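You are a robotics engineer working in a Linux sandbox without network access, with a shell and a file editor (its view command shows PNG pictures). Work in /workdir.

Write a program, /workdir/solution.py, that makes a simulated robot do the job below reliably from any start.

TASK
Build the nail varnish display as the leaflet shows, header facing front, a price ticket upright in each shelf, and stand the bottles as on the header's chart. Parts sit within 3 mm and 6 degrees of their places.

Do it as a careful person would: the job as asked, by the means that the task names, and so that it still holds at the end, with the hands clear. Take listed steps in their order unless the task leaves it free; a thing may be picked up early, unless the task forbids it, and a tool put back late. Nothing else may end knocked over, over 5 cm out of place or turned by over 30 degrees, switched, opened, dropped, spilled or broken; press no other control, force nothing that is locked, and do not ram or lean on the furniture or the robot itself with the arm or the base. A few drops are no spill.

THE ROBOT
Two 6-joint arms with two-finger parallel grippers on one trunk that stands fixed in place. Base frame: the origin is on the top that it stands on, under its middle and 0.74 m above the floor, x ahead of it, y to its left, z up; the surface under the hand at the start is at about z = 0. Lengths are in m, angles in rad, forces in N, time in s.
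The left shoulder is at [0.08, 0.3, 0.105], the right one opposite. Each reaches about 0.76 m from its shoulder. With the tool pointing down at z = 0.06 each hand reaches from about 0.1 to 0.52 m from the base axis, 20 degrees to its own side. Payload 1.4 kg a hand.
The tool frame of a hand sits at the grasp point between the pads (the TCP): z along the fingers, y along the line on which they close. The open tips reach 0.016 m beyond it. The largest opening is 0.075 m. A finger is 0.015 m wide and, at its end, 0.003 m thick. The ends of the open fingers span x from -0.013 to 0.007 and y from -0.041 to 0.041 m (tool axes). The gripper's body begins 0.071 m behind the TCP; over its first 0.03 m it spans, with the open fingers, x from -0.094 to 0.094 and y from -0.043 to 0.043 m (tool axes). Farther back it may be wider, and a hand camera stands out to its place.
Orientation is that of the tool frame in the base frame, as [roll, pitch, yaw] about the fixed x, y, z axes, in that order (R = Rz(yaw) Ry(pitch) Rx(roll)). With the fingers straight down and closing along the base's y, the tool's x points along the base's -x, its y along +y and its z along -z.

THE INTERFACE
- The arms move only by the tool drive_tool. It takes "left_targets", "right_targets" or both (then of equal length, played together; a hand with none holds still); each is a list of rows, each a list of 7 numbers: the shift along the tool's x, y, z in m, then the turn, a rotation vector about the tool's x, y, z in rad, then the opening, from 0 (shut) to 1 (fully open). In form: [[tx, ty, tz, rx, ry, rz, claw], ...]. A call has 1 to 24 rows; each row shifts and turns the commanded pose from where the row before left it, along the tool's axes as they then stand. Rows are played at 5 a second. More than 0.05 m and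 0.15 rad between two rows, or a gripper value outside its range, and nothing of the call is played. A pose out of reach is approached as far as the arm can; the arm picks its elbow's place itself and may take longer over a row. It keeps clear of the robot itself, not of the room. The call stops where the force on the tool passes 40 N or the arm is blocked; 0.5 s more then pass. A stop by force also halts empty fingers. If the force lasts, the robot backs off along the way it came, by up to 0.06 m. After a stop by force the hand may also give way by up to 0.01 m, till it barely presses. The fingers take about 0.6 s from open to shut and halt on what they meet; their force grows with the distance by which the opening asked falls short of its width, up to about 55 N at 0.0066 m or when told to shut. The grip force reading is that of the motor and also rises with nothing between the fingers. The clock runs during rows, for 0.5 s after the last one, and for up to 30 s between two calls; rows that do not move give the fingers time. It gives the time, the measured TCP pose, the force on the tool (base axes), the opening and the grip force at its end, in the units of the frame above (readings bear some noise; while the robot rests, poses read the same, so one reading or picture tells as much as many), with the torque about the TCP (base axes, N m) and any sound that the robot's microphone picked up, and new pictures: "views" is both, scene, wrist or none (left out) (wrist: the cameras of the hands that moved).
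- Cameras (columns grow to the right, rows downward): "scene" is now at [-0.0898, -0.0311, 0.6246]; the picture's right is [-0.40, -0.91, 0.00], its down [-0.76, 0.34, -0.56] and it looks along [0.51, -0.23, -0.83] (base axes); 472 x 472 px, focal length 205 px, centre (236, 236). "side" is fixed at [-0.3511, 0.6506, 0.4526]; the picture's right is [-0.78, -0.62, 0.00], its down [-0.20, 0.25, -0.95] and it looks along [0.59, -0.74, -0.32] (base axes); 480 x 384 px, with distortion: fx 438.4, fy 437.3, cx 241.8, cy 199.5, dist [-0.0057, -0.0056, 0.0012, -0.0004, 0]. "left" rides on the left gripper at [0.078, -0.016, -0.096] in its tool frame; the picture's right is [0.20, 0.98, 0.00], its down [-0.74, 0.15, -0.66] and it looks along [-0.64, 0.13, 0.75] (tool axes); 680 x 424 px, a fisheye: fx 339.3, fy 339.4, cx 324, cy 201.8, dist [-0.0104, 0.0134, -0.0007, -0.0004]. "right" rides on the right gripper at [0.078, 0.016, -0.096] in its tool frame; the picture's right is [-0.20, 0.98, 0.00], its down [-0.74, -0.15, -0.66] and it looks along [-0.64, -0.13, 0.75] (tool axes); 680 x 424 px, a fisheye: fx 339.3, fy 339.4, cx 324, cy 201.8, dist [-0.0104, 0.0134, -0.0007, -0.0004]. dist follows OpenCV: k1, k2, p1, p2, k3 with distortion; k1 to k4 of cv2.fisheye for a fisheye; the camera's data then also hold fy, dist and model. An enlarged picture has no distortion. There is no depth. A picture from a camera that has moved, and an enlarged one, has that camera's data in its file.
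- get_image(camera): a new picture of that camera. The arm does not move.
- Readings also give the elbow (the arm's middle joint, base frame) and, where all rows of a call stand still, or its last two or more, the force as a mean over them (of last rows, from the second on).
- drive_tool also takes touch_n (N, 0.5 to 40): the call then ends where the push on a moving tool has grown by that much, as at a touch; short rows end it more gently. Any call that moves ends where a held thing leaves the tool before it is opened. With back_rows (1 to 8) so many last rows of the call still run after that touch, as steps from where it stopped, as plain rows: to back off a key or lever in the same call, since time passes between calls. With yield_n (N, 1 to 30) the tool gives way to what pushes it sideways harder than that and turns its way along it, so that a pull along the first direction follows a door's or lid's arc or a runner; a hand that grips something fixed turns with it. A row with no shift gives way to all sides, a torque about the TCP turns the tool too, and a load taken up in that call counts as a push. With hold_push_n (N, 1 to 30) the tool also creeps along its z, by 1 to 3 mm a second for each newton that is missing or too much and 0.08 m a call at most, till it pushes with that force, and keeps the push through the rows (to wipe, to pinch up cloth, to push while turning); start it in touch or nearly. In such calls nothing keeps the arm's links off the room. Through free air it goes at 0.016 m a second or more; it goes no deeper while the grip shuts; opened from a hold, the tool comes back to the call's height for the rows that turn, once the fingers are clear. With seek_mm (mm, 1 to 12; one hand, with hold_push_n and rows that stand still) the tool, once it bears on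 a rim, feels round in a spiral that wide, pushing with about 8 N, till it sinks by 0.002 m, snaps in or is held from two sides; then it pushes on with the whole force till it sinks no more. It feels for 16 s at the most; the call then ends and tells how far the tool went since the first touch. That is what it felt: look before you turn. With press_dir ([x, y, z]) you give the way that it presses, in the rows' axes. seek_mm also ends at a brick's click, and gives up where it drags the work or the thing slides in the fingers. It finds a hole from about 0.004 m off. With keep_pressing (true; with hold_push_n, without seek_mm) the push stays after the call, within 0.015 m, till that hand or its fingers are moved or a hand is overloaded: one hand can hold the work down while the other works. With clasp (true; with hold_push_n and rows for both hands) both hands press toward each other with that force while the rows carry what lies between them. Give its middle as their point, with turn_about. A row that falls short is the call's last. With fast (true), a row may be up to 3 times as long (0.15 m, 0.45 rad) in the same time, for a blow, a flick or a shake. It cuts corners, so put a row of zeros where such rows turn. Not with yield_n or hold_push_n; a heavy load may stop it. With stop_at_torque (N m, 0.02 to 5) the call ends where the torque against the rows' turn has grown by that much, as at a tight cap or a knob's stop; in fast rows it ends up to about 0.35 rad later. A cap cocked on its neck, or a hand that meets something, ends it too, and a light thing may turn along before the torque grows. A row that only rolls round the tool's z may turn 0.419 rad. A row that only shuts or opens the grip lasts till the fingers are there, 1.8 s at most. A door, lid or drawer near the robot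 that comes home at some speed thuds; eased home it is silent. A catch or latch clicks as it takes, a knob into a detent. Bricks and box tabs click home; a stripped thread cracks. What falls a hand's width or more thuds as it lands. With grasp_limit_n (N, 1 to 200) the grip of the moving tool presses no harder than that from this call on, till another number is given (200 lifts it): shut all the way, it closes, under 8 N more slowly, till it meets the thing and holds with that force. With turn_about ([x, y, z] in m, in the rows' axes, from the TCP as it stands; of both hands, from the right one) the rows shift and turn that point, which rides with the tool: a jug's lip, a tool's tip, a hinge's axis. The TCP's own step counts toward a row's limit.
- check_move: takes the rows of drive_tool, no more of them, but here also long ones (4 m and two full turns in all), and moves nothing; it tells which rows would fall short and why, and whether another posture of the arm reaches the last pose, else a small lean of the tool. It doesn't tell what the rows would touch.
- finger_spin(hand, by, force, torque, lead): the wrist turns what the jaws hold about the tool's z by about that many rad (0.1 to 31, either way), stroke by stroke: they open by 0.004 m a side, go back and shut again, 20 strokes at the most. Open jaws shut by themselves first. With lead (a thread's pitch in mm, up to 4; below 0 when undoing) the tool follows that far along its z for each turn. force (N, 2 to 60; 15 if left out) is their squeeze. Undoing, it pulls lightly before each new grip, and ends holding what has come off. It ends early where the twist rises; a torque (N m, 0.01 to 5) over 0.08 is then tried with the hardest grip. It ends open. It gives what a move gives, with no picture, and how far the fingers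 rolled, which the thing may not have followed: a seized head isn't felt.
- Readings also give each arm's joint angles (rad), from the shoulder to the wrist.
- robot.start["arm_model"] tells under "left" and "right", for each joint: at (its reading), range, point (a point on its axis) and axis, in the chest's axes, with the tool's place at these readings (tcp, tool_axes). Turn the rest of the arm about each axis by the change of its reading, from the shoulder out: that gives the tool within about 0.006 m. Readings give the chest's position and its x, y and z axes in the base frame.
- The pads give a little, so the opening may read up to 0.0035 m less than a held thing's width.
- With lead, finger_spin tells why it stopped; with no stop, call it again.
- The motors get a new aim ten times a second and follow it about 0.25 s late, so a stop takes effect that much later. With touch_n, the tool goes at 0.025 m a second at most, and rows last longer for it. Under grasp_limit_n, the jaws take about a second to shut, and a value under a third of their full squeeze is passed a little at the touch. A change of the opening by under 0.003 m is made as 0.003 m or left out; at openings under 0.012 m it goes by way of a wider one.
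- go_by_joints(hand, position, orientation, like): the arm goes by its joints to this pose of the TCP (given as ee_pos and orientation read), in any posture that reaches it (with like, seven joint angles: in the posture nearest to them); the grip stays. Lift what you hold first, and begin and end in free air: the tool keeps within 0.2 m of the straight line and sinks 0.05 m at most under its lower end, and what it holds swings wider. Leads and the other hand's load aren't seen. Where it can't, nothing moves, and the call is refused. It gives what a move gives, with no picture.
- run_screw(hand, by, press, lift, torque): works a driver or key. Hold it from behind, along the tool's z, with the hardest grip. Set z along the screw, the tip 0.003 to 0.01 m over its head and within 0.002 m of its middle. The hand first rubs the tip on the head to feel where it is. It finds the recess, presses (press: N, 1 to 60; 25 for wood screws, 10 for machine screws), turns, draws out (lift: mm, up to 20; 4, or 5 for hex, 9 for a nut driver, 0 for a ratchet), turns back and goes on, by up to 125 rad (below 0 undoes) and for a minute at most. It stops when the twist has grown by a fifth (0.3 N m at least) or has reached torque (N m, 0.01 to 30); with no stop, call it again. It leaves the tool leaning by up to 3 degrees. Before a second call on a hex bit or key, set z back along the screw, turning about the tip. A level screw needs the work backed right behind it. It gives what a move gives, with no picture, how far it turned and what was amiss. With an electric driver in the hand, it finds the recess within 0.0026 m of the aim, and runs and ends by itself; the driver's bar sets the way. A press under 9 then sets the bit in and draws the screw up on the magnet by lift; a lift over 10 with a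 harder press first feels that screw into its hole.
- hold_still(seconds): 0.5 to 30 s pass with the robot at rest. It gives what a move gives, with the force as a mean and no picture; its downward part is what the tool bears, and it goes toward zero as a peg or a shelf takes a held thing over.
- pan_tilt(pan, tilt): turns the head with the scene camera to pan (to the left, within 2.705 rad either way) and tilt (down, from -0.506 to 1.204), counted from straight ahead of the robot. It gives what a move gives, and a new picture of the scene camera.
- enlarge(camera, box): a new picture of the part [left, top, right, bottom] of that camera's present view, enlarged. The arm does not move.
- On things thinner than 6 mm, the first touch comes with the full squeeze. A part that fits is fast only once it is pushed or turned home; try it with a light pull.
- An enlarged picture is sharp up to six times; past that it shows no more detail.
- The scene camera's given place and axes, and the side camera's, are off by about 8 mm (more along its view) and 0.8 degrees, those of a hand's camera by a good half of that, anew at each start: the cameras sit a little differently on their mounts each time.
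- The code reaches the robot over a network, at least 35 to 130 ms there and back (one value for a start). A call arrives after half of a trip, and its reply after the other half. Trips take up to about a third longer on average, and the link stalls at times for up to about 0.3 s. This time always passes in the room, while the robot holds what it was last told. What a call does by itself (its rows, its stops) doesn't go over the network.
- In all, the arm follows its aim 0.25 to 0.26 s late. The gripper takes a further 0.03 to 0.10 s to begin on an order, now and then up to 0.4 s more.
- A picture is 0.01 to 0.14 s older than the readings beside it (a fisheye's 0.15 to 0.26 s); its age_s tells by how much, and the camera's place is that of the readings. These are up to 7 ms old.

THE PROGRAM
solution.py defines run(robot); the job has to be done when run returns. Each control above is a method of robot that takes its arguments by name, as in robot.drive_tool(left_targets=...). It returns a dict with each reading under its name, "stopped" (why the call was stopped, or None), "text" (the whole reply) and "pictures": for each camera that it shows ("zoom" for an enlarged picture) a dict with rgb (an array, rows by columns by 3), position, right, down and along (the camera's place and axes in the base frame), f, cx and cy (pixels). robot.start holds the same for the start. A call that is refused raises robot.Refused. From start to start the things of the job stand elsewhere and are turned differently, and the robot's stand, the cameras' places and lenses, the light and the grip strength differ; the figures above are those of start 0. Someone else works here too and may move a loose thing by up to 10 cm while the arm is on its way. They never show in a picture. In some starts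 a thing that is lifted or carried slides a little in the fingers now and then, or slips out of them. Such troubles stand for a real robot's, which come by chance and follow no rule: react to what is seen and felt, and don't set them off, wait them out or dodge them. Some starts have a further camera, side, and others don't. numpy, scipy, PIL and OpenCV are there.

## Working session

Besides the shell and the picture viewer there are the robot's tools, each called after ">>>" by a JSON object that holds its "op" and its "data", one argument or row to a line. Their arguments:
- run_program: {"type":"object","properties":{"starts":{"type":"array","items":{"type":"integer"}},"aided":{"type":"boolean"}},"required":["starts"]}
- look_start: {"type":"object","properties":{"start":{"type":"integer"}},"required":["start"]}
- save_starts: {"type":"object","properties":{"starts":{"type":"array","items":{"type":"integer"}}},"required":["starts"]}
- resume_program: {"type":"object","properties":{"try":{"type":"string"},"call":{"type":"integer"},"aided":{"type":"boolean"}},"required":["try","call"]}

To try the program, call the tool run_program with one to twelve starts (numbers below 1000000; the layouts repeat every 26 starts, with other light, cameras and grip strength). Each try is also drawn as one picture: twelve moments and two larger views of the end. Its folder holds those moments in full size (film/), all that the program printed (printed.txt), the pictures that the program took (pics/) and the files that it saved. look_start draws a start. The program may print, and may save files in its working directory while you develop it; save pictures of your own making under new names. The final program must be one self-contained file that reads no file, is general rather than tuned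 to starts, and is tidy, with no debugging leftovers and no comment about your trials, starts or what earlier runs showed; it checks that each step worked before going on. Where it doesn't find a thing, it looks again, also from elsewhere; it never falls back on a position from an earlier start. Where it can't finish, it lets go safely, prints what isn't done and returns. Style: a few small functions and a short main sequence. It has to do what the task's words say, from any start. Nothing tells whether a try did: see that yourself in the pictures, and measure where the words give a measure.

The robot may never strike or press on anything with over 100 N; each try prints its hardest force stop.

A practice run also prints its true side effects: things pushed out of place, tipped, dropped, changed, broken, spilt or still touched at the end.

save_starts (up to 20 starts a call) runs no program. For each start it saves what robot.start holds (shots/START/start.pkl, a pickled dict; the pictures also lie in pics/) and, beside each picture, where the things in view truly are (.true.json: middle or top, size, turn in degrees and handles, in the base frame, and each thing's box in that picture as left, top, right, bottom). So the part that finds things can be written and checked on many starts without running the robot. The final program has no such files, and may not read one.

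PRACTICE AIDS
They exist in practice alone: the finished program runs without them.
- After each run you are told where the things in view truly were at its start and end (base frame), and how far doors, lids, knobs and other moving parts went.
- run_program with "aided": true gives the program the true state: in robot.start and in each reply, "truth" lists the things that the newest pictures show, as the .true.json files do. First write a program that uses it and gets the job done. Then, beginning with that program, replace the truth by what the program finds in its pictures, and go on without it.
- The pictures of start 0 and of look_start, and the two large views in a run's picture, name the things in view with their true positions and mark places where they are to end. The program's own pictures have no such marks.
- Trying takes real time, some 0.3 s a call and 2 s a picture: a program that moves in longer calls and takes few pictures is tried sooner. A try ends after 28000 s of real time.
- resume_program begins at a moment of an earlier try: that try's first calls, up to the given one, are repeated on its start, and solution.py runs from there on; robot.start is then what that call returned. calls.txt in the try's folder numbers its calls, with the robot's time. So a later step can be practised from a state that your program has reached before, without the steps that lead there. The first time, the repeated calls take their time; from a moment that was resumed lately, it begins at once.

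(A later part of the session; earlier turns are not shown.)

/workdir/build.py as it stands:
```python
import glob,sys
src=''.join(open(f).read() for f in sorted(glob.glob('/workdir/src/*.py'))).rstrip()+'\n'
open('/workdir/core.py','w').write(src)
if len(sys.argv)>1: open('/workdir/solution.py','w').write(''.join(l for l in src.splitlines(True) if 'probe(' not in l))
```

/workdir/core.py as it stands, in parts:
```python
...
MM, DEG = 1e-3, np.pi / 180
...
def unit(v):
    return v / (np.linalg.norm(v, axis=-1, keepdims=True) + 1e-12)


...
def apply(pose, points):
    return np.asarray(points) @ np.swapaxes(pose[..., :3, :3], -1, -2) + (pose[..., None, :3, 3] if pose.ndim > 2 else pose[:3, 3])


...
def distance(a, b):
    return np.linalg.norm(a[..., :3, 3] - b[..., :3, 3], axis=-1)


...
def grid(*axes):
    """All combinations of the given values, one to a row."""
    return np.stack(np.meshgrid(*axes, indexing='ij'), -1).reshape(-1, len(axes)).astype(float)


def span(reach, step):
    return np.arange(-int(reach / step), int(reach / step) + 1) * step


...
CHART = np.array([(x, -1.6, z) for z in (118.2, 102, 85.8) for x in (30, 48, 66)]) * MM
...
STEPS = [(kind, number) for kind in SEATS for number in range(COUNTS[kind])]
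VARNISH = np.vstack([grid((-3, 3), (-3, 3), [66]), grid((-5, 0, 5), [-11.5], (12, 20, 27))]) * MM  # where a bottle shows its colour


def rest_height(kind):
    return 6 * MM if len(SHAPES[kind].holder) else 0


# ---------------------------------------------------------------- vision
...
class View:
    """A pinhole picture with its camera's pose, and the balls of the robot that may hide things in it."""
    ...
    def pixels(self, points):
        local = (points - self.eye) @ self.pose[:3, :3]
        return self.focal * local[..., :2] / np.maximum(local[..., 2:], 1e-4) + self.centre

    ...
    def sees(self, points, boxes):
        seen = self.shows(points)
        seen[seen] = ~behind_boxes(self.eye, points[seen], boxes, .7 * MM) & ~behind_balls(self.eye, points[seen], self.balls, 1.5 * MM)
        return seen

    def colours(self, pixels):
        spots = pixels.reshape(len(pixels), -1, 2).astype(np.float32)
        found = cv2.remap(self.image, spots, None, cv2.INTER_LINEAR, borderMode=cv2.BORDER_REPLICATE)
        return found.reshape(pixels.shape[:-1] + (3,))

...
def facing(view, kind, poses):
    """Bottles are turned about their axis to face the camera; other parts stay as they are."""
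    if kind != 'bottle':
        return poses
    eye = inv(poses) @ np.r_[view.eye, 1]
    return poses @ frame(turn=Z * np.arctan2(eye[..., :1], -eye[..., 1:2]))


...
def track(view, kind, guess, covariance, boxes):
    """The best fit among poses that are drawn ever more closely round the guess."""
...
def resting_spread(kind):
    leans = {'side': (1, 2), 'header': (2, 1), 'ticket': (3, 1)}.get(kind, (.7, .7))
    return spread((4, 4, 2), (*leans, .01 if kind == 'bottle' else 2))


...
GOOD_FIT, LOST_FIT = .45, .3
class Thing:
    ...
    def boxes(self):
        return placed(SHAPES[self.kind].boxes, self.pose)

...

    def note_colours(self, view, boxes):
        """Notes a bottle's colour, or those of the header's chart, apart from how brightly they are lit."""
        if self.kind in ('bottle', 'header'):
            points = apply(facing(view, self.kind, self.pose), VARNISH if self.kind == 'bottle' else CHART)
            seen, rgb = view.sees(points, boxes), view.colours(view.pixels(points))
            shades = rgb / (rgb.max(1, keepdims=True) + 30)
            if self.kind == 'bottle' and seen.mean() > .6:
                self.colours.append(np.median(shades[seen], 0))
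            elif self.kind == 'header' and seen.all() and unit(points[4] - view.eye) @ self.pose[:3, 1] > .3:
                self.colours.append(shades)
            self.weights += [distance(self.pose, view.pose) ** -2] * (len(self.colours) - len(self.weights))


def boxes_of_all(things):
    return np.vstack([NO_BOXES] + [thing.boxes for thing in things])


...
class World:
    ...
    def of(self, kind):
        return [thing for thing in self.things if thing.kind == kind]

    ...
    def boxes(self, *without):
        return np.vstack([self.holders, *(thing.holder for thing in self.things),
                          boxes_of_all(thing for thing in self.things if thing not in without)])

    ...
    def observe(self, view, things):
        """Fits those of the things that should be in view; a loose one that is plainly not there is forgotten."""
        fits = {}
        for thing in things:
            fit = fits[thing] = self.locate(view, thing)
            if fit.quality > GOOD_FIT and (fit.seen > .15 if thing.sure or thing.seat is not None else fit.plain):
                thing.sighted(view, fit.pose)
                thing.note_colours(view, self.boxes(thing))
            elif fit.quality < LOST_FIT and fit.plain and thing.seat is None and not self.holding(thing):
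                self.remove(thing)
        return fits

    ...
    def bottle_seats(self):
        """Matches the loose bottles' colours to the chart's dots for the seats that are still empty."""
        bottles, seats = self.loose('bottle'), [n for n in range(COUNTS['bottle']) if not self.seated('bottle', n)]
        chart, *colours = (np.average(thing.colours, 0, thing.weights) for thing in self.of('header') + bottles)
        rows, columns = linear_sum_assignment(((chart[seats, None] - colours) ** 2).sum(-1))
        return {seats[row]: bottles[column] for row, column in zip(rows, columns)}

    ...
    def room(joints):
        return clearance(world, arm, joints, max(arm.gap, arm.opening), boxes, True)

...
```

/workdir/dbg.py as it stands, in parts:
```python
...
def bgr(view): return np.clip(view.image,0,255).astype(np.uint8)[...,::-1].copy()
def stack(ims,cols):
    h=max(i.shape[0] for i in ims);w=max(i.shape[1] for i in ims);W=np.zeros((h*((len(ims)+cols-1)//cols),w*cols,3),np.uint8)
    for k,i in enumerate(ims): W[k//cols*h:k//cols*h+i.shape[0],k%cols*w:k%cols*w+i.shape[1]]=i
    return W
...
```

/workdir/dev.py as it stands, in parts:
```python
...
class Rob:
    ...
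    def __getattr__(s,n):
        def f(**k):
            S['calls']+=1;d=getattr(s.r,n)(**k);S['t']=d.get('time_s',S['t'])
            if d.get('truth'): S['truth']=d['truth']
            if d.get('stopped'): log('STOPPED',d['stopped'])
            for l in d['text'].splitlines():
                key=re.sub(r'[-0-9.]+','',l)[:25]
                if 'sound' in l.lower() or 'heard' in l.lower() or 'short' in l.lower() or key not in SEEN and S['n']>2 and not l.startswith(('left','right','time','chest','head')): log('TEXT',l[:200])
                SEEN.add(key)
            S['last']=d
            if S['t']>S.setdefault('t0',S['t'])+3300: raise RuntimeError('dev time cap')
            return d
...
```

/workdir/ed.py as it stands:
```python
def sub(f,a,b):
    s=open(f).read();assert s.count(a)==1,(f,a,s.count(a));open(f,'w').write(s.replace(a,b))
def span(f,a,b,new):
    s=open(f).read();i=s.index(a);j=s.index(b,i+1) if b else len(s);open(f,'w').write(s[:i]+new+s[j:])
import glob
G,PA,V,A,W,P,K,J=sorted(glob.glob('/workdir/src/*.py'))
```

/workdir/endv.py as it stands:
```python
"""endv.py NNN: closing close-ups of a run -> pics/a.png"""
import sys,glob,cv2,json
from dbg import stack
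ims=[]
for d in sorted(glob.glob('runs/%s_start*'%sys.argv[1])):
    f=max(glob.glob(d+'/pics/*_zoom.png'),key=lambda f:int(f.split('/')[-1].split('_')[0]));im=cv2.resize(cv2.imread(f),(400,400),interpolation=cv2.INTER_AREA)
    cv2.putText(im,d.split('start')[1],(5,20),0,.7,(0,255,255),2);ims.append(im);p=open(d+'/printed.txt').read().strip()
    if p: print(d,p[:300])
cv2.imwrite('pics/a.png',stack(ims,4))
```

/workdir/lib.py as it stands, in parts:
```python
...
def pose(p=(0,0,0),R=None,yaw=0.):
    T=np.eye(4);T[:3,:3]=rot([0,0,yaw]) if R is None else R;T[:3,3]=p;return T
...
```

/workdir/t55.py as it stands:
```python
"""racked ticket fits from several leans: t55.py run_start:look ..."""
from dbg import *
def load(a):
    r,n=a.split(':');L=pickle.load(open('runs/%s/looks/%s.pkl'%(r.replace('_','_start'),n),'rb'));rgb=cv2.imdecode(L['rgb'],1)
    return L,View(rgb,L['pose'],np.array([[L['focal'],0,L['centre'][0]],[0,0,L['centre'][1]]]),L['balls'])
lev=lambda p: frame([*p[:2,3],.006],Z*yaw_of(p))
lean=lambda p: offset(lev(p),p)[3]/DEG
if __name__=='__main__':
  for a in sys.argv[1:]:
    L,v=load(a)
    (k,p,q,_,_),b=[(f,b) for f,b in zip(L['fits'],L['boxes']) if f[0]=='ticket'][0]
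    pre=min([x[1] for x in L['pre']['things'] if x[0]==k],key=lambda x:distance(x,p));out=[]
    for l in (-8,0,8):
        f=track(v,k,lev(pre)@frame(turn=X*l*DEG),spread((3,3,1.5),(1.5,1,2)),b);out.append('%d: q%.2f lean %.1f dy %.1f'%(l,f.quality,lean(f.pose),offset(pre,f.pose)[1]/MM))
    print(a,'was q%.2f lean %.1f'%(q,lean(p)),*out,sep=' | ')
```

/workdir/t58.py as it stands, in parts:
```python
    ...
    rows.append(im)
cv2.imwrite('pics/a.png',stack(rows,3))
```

```bash
cd /workdir && cat > t60.py <<'E'
from dbg import *
D=pickle.load(open('cols.pkl','rb'))
sh=lambda rgb: rgb/(rgb.max(-1,keepdims=True)+30)
def ch(rgb): return (rgb-rgb.mean(-1,keepdims=True))/(rgb.max(-1,keepdims=True)+30)
def hu(rgb,k=.12): c=ch(rgb);return c/np.sqrt((c**2).sum(-1,keepdims=True)+k*k)
N='blue purple black yellow green teal red pink orange'.split();RUN=[]
for r,(S,H) in D.items():
    H=[h for h in H if h['seen'].all() and h['face']>.3]
    if not H: continue
    chart=np.average([hu(h['rgb']) for h in H],0,[h['dist']**-2 for h in H]);G=[];B={}
    for s in S:
        g=[g for g in G if distance(g[-1]['pose'],s['pose'])<.015]
        (g[0].append(s) if g else G.append([s]))
    for g in G:
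        g=[s for s in g if s['seen'][:4].all() and s['steep']>.55]
        if not g: continue
        m=np.average([np.median(hu(s['rgb'][:4]),0) for s in g],0,[s['steep']**4/s['dist']**2 for s in g]);B.setdefault(((chart-m)**2).sum(1).argmin(),[]).append(g)
    RUN.append((r,H,{k:max(v,key=len) for k,v in B.items()}))
print([len(B) for _,_,B in RUN])
for name,f in (('shade',sh),('chroma',ch),('hue.12',hu),('hue.25',lambda x:hu(x,.25)),('hue.4',lambda x:hu(x,.4))):
    agg=[];single=[]
    for r,H,B in RUN:
        c=np.average([f(h['rgb']) for h in H],0,[h['dist']**-2 for h in H]);X_={k:np.array([np.median(f(s['rgb'][:4]),0) for s in g]) for k,g in B.items()}
        A={k:np.average(X_[k],0,[s['steep']**4/s['dist']**2 for s in g]) for k,g in B.items()}
        for i in B:
            for j in B:
                if i<j:
                    a=(c[i]-c[j])/((c[i]-c[j])**2).sum();agg.append(((A[i]-A[j])@a,r,N[i],N[j]));single+=[(v,N[i],N[j]) for v in ((X_[i]@a)[:,None]-X_[j]@a).ravel()]
    agg.sort();import collections
    print(name,['%.2f %s %s-%s'%(a[0],a[1][-3:],a[2],a[3]) for a in agg[:5]],'single wrong %.4f'%np.mean([s[0]<0 for s in single]),collections.Counter(s[1:] for s in single if s[0]<0).most_common(4))
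E
python3 t60.py
```

```text
[7, 8, 9, 8, 9, 8, 8, 9, 9, 9, 7, 9, 9, 9, 9, 7, 9, 9, 8, 6, 7, 8, 8]
shade ['-0.36 211 blue-purple', '-0.13 220 blue-purple', '-0.04 252 blue-purple', '0.08 220 blue-teal', '0.09 256 blue-purple'] single wrong 0.0012 [(('blue', 'purple'), 25), (('black', 'pink'), 2), (('black', 'orange'), 1)]
chroma ['-0.02 252 black-pink', '0.04 252 blue-purple', '0.08 220 blue-purple', '0.10 211 blue-purple', '0.12 256 blue-purple'] single wrong 0.0005 [(('blue', 'purple'), 8), (('black', 'pink'), 3), (('black', 'orange'), 1)]
hue.12 ['0.30 211 blue-purple', '0.36 252 blue-purple', '0.39 211 blue-pink', '0.39 252 blue-teal', '0.48 256 blue-teal'] single wrong 0.0003 [(('black', 'orange'), 3), (('blue', 'purple'), 2), (('blue', 'pink'), 1)]
hue.25 ['0.23 211 blue-purple', '0.24 252 blue-purple', '0.28 211 blue-pink', '0.33 252 black-pink', '0.33 252 blue-teal'] single wrong 0.0002 [(('black', 'pink'), 3), (('blue', 'purple'), 2)]
hue.4 ['0.16 252 blue-purple', '0.18 211 blue-purple', '0.19 252 black-pink', '0.23 211 blue-pink', '0.27 220 blue-purple'] single wrong 0.0002 [(('black', 'pink'), 3), (('blue', 'purple'), 2)]
```

```bash
cd /workdir && cat > t57.py <<'E'
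"""collect raw colour samples at fitted poses -> cols.pkl"""
from t55 import *
out={};DISC=grid((-2.5,0,2.5),(-2.5,0,2.5),[66])*MM
def rec(v,k,p,q,b,name):
    pts=apply(facing(v,k,p),DISC if k=='bottle' else CHART);u=v.pixels(pts)[4]
    return dict(pose=p,q=q,seen=v.sees(pts,b),rgb=v.colours(v.pixels(pts)),dist=distance(p,v.pose),face=unit(pts[4]-v.eye)@p[:3,1],look=name,steep=unit(v.eye-pts[4])[2],
      px=v.focal/((pts[4]-v.eye)@v.pose[:3,2])*MM,crop=cv2.getRectSubPix(bgr(v),(40,40),tuple(map(float,u))))
for d in sorted(glob.glob('runs/04[245]_start*')):
    S=[];H=[]
    w=pickle.load(open(min(glob.glob(d+'/w*.pkl'),key=lambda f:int(f.split('/w')[-1][:-4])),'rb'));v=w.room.view;v.image=v.image.astype(np.float32)
    for t in w.of('bottle'):
        f=track(v,'bottle',t.levelled,resting_spread('bottle'),w.boxes(t))
        if f.quality>GOOD_FIT and f.seen>.15: S.append(rec(v,'bottle',f.pose,f.quality,w.boxes(t),'mos'))
    for f in sorted(glob.glob(d+'/looks/*.pkl')):
        L=pickle.load(open(f,'rb'))
        if any(t[0]=='bottle' and t[2] is not None for t in L['pre']['things']): break
        todo=[(k,p,q,seat,b) for (k,p,q,seat,ld),b in zip(L['fits'],L['boxes']) if q>GOOD_FIT and not ld and k in('bottle','header')]
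        if not todo: continue
        v=View(cv2.imdecode(L['rgb'],1),L['pose'],np.array([[L['focal'],0,L['centre'][0]],[0,0,L['centre'][1]]]),L['balls'])
        for k,p,q,seat,b in todo: (S if k=='bottle' else H).append(rec(v,k,p,q,b,f[-7:-4]))
    out[d[5:]]=(S,H,[t.pose for t in w.of('bottle')])
pickle.dump(out,open('cols.pkl','wb'))
E
OMP_NUM_THREADS=1 python3 t57.py; cat > t60.py <<'E'
from dbg import *
import collections
D=pickle.load(open('cols.pkl','rb'))
def hu(rgb,k=.15): c=(rgb-rgb.mean(-1,keepdims=True))/(rgb.max(-1,keepdims=True)+30);return c/np.sqrt((c**2).sum(-1,keepdims=True)+k*k)
dark=lambda s: s['rgb'][s['rgb'].min(1).argmin()];mid=lambda s: s['rgb'][4]
N='blue purple black yellow green teal red pink orange'.split();W=lambda s: (s['steep']*min(s['px'],1.5))**4
for name,pick,k in (('dark',dark,.15),('mid',mid,.15),('dark',dark,.25),('dark',dark,.4)):
  agg=[];single=[];ims=[]
  for r,(S,H,P) in D.items():
    H=[h for h in H if h['seen'].all() and h['face']>.3]
    if not H or len(P)<9: continue
    c=np.average([hu(h['rgb'],k) for h in H],0,[h['dist']**-2 for h in H]);G=[[s for s in S if distance(s['pose'],p)<.02 and s['seen'].all() and s['steep']>.3] for p in P]
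    if not all(G): print(r,'unsampled',sum(not g for g in G)) if k==.4 else 0;continue
    X_=[np.array([hu(pick(s),k) for s in g]) for g in G];A=np.array([np.average(x,0,[W(s) for s in g]) for x,g in zip(X_,G)])
    o=linear_sum_assignment(((c[:,None]-A)**2).sum(-1))[1];A=A[o];G=[G[i] for i in o];X_=[X_[i] for i in o]
    for i in range(9):
        for j in range(i+1,9):
            a=(c[i]-c[j])/((c[i]-c[j])**2).sum();agg.append(((A[i]-A[j])@a,r,N[i],N[j]));single+=[(v,N[i],N[j]) for v in ((X_[i]@a)[:,None]-X_[j]@a).ravel()]
    ims.append(np.vstack([np.hstack([np.vstack([max(g,key=W)['crop'],np.tile(np.clip(pick(max(g,key=W)),0,255)[::-1].astype(np.uint8),(8,40,1))]) for g in G]),np.zeros((6,360,3),np.uint8)]));cv2.putText(ims[-1],r[-3:],(0,10),0,.4,(0,0,0),1)
  agg.sort();print(name,k,len(ims),['%.2f %s %s-%s'%(a[0],a[1][-3:],a[2],a[3]) for a in agg[:5]],'single wrong %.4f'%np.mean([s[0]<0 for s in single]),collections.Counter(s[1:] for s in single if s[0]<0).most_common(3))
cv2.imwrite('pics/a.png',stack([np.pad(i,((0,0),(0,12),(0,0))) for i in ims],3))
E
python3 t60.py
```

```text
dark 0.15 23 ['0.53 252 blue-black', '0.55 219 blue-black', '0.56 220 blue-black', '0.56 252 black-teal', '0.57 242 blue-black'] single wrong 0.0000 []
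mid 0.15 23 ['0.50 252 blue-black', '0.51 219 blue-black', '0.53 252 black-teal', '0.56 220 blue-black', '0.56 211 blue-black'] single wrong 0.0000 []
dark 0.25 23 ['0.65 252 blue-black', '0.66 219 blue-black', '0.66 252 black-teal', '0.68 211 blue-black', '0.69 256 blue-black'] single wrong 0.0000 []
dark 0.4 23 ['0.70 211 black-pink', '0.72 256 purple-pink', '0.73 219 blue-black', '0.73 252 black-teal', '0.73 252 blue-black'] single wrong 0.0000 []
```

View /workdir/pics/a.png

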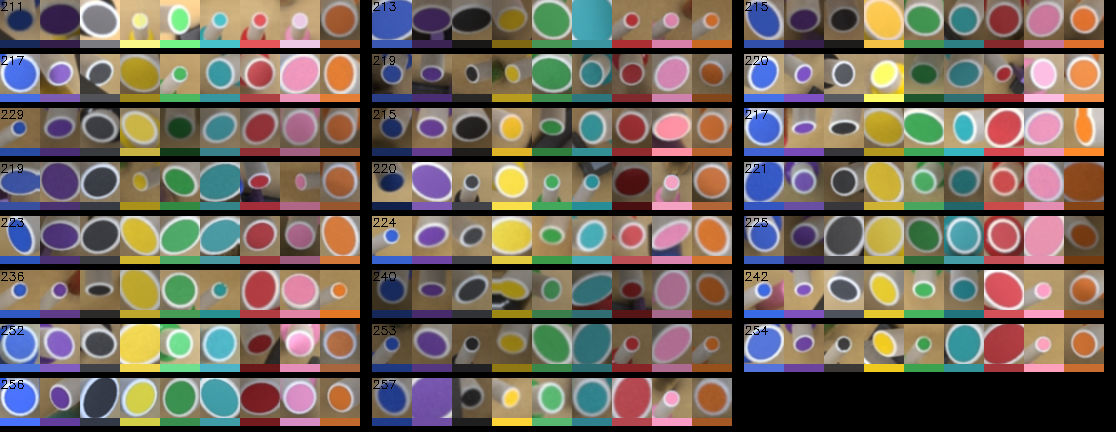

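```bash
cd /workdir && python3 - <<'E'
from ed import *
span(W,'    def note_colours(self, view, boxes):','def boxes_of_all(','''    def note_colours(self, view, pose, boxes):
        """Notes the colour on a bottle's cap, or those of the header's chart, apart from brightness and glare."""
        if self.kind in SWATCHES:
            points = apply(pose, SWATCHES[self.kind])
            slant = unit(np.cross(points[6] - points[0], points[2] - points[0])) @ unit(view.eye - points[4])
            if slant > .3 and view.sees(points, boxes).all():
                rgb = view.colours(view.pixels(points))
                rgb = rgb[[rgb.min(1).argmin()]] if self.kind == 'bottle' else rgb  # the rest of the cap is white
                chroma = rgb - rgb.mean(1)[:, None]
                self.colours.append(chroma / np.hypot(np.linalg.norm(chroma, axis=1), rgb.max(1) / 3 + 10)[:, None])
                self.weights.append((slant ** 2 * view.focal / distance(pose, view.pose)) ** 2)


''')
sub(W,"""                thing.note_colours(view, self.boxes(thing))
            elif""","""                thing.note_colours(view, fit.pose, self.boxes(thing))
            elif""")
sub(W,"""                    thing.note_colours(view, self.boxes(thing))
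""","""                    thing.note_colours(view, fit.pose, self.boxes(thing))
""")
sub(W,"((chart[seats, None] - colours) ** 2).sum(-1))","((chart[seats, None] - np.vstack(colours)) ** 2).sum(-1))")
span(PA,"VARNISH = ","\n\n\ndef rest_height","SWATCHES = {'header': CHART, 'bottle': grid((-2.5, 0, 2.5), (-2.5, 0, 2.5), [66]) * MM}  # where colours are read")
E
python3 build.py; python3 - <<'E'
from core import *
for k,p in SWATCHES.items(): print(k,unit(np.cross(p[6]-p[0],p[2]-p[0])))
E
cat > t61.py <<'E'
"""replay colours through the real code"""
from t55 import *
for d in sorted(glob.glob('runs/045_start*')):
    w=pickle.load(open(min(glob.glob(d+'/w*.pkl'),key=lambda f:int(f.split('/w')[-1][:-4])),'rb'));v=w.room.view;v.image=v.image.astype(np.float32)
    for t in w.things: t.colours,t.weights=[],[]
    w.observe(v,w.of('bottle')+w.of('header'));n=[len(t.colours) for t in w.of('bottle')+w.of('header')]
    for f in sorted(glob.glob(d+'/looks/0[0-2]*.pkl')):
        L=pickle.load(open(f,'rb'));v=View(cv2.imdecode(L['rgb'],1),L['pose'],np.array([[L['focal'],0,L['centre'][0]],[0,0,L['centre'][1]]]),L['balls'])
        for (k,p,q,seat,ld),b in zip(L['fits'],L['boxes']):
            for t in w.of(k):
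                if q>GOOD_FIT and distance(t.pose,p)<.015: t.note_colours(v,p,b)
    S=w.bottle_seats();tr=L['truth'] or [];T=pickle.load(open(d+'/looks/003.pkl','rb'))
    print(d[-3:],n,[len(t.colours) for t in w.of('bottle')+w.of('header')],' '.join('%d,%d'%tuple(S[k].pose[:2,3]/MM) for k in range(3,9)))
E
OMP_NUM_THREADS=1 python3 t61.py; awk '{print $2,$3}' runs/046_start259/calls.txt | head -5; head -3 runs/046_start259/calls.txt | cut -c1-200
```

```text
header [ 0. -1.  0.]
bottle [0.         0.         0.99999996]
236 [1, 1, 1, 1, 1, 1, 1, 1, 1, 1] [2, 4, 1, 2, 4, 4, 5, 4, 5, 3] 321,-348 159,-257 306,-545 358,-502 156,-351 160,-587
240 [1, 1, 1, 1, 1, 1, 1, 1, 1, 1] [2, 2, 2, 1, 2, 2, 4, 3, 2, 2] 211,-125 139,-82 311,-348 302,-283 191,-291 239,-385
242 [1, 1, 1, 1, 1, 1, 1, 1, 1, 1] [3, 2, 3, 6, 4, 3, 3, 1, 2, 3] 304,-435 177,-368 326,-596 288,-545 168,-552 270,-721
252 [1, 1, 1, 1, 1, 1, 1, 1, 1, 1] [7, 2, 3, 5, 2, 3, 6, 3, 3, 2] 291,-48 169,18 200,-167 291,-149 170,-52 108,-157
253 [1, 1, 1, 1, 1, 1, 1, 1, 1, 1] [2, 1, 1, 4, 2, 1, 7, 3, 1, 4] 286,-97 170,-54 295,-280 174,-174 294,-225 166,-247
254 [1, 1, 1, 1, 1, 1, 1, 1, 1, 1] [5, 4, 2, 4, 2, 2, 2, 2, 4, 2] 272,-227 257,-283 324,-524 307,-472 164,-358 323,-617
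256 [1, 1, 1, 1, 1, 1, 1, 0, 0, 1] [4, 6, 4, 3, 6, 5, 2, 2, 1, 3] 195,-412 275,-435 308,-562 186,-563 109,-503 112,-629
257 [1, 1, 1, 1, 1, 1, 1, 1, 1, 1] [3, 3, 3, 4, 4, 2, 4, 1, 2, 5] 293,-120 170,-113 295,-326 294,-270 190,-196 213,-407
0.1 s
1.1 s
1.2 s
6.7 s
6.8 s
1 0.1 s check_move
2 1.1 s drive_tool
3 1.2 s check_move
```

View /workdir/runs/046_start259/film.png

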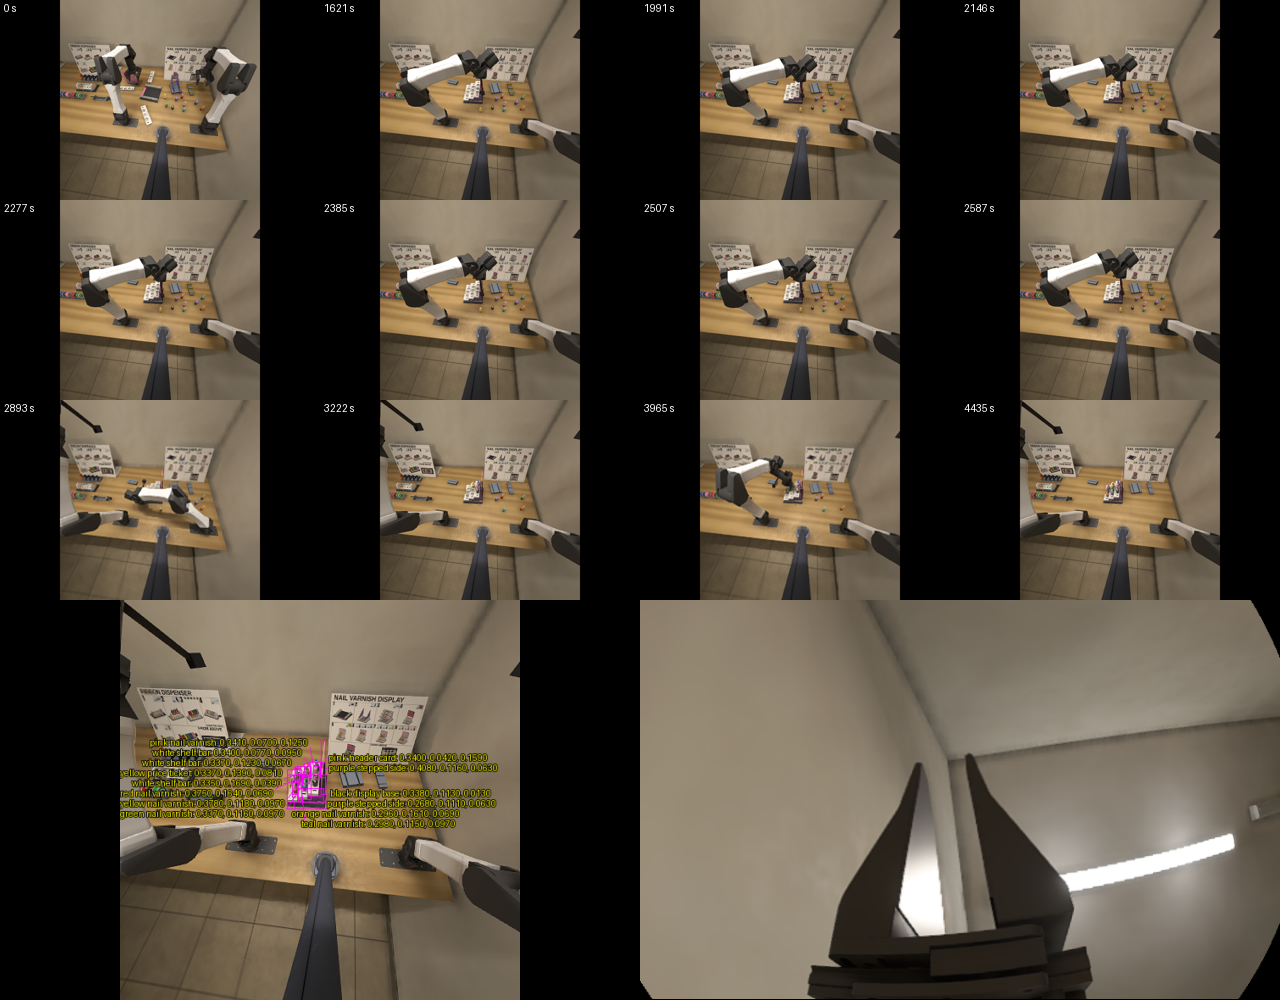

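```bash
cd /workdir && cat > pv.py <<'E'
"""pv.py run_start t0 t1 n : program's own zoom pictures between two robot times"""
import sys,glob,cv2,numpy as np
from dbg import stack
d='runs/'+sys.argv[1].replace('_','_start');C=[l.split() for l in open(d+'/calls.txt')]
E=[(int(c[0]),float(c[1])) for c in C if c[3]=='enlarge'];F=sorted(glob.glob(d+'/pics/*_zoom.png'),key=lambda f:int(f.split('/')[-1].split('_')[0]))
print(len(E),len(F));k=[i for i,e in enumerate(E) if float(sys.argv[2])<=e[1]<=float(sys.argv[3])];n=int(sys.argv[4]);ims=[]
for i in [k[int(j)] for j in np.linspace(0,len(k)-1,min(n,len(k)))]:
    im=cv2.resize(cv2.imread(F[i]),(340,340),interpolation=cv2.INTER_AREA);cv2.putText(im,'c%d %.0fs'%E[i],(5,20),0,.6,(0,255,255),2);ims.append(im)
cv2.imwrite('pics/a.png',stack(ims,4))
E
python3 pv.py 046_259 900 3000 16
```

```text
495 495
```

View /workdir/pics/a.png

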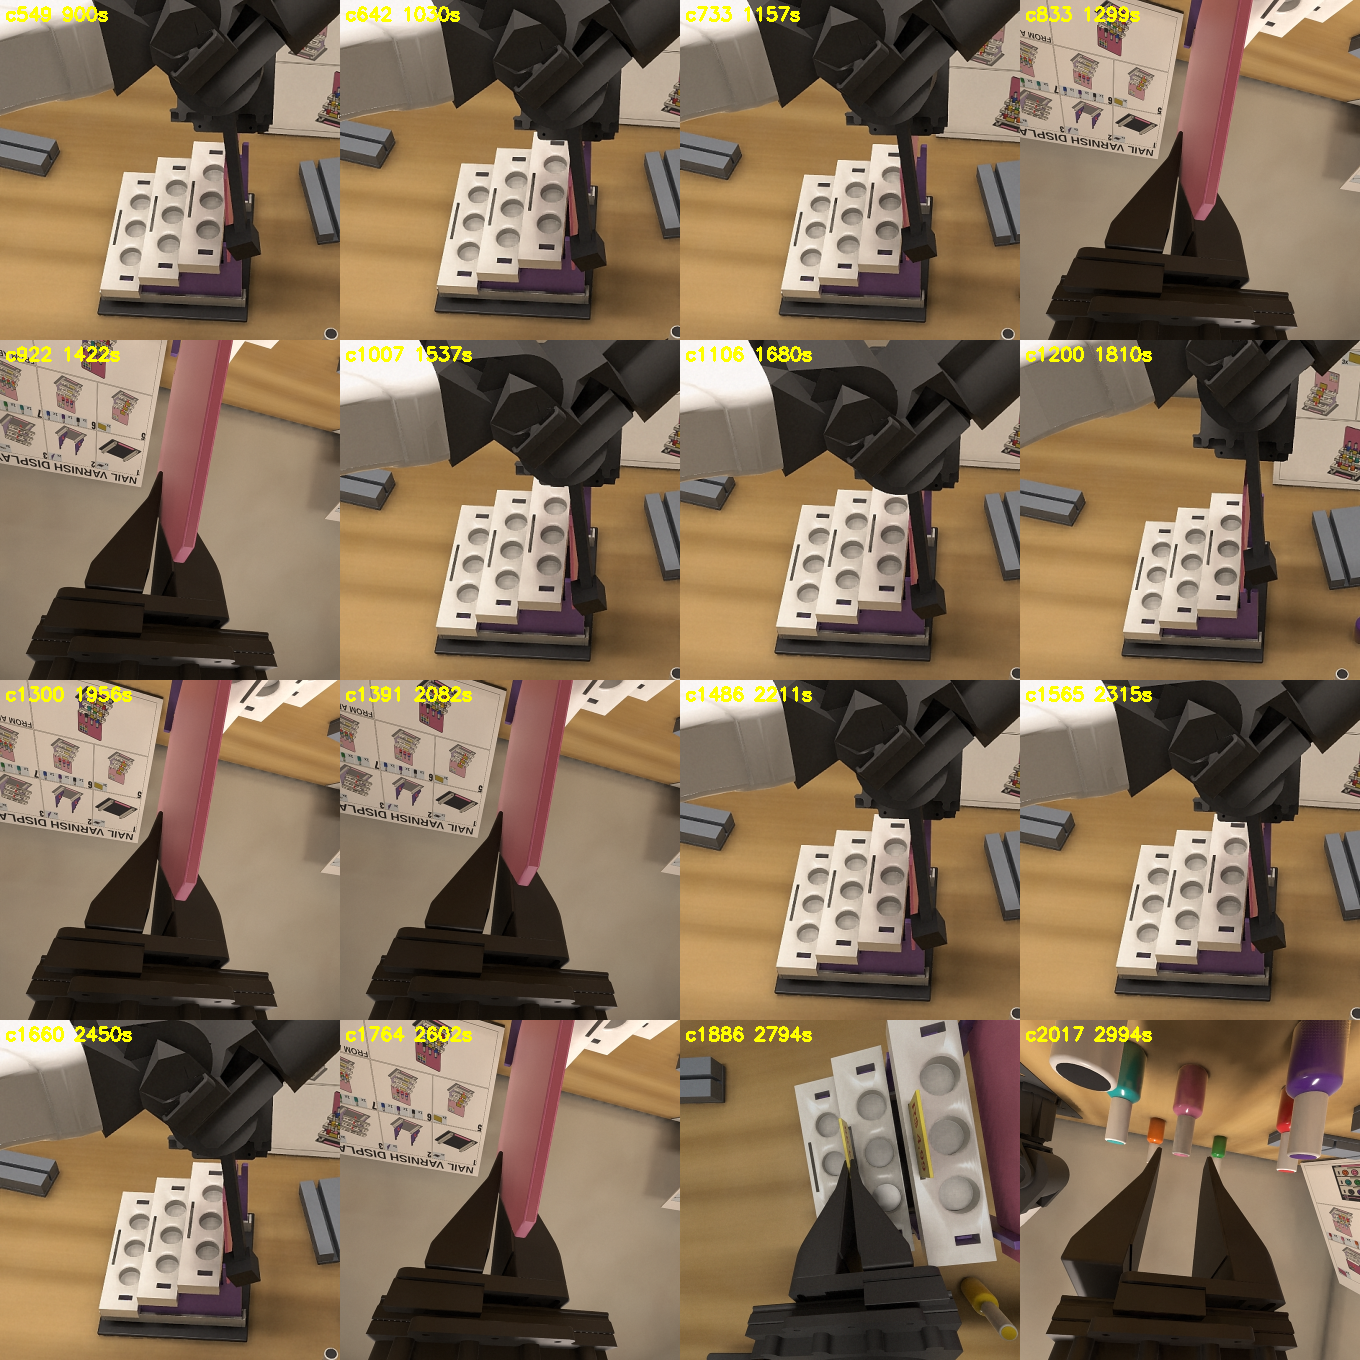

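```bash
cd /workdir && sed -i 's/+3300: raise RuntimeError/+2300: raise RuntimeError/' dev.py && python3 build.py && printf 'import sys\nsys.path.insert(0,"/workdir")\nfrom dev import *\ndef run(robot): dev_run(robot)\n' > solution.py && python3 -c "import solution"
```

```text
(no output)
```

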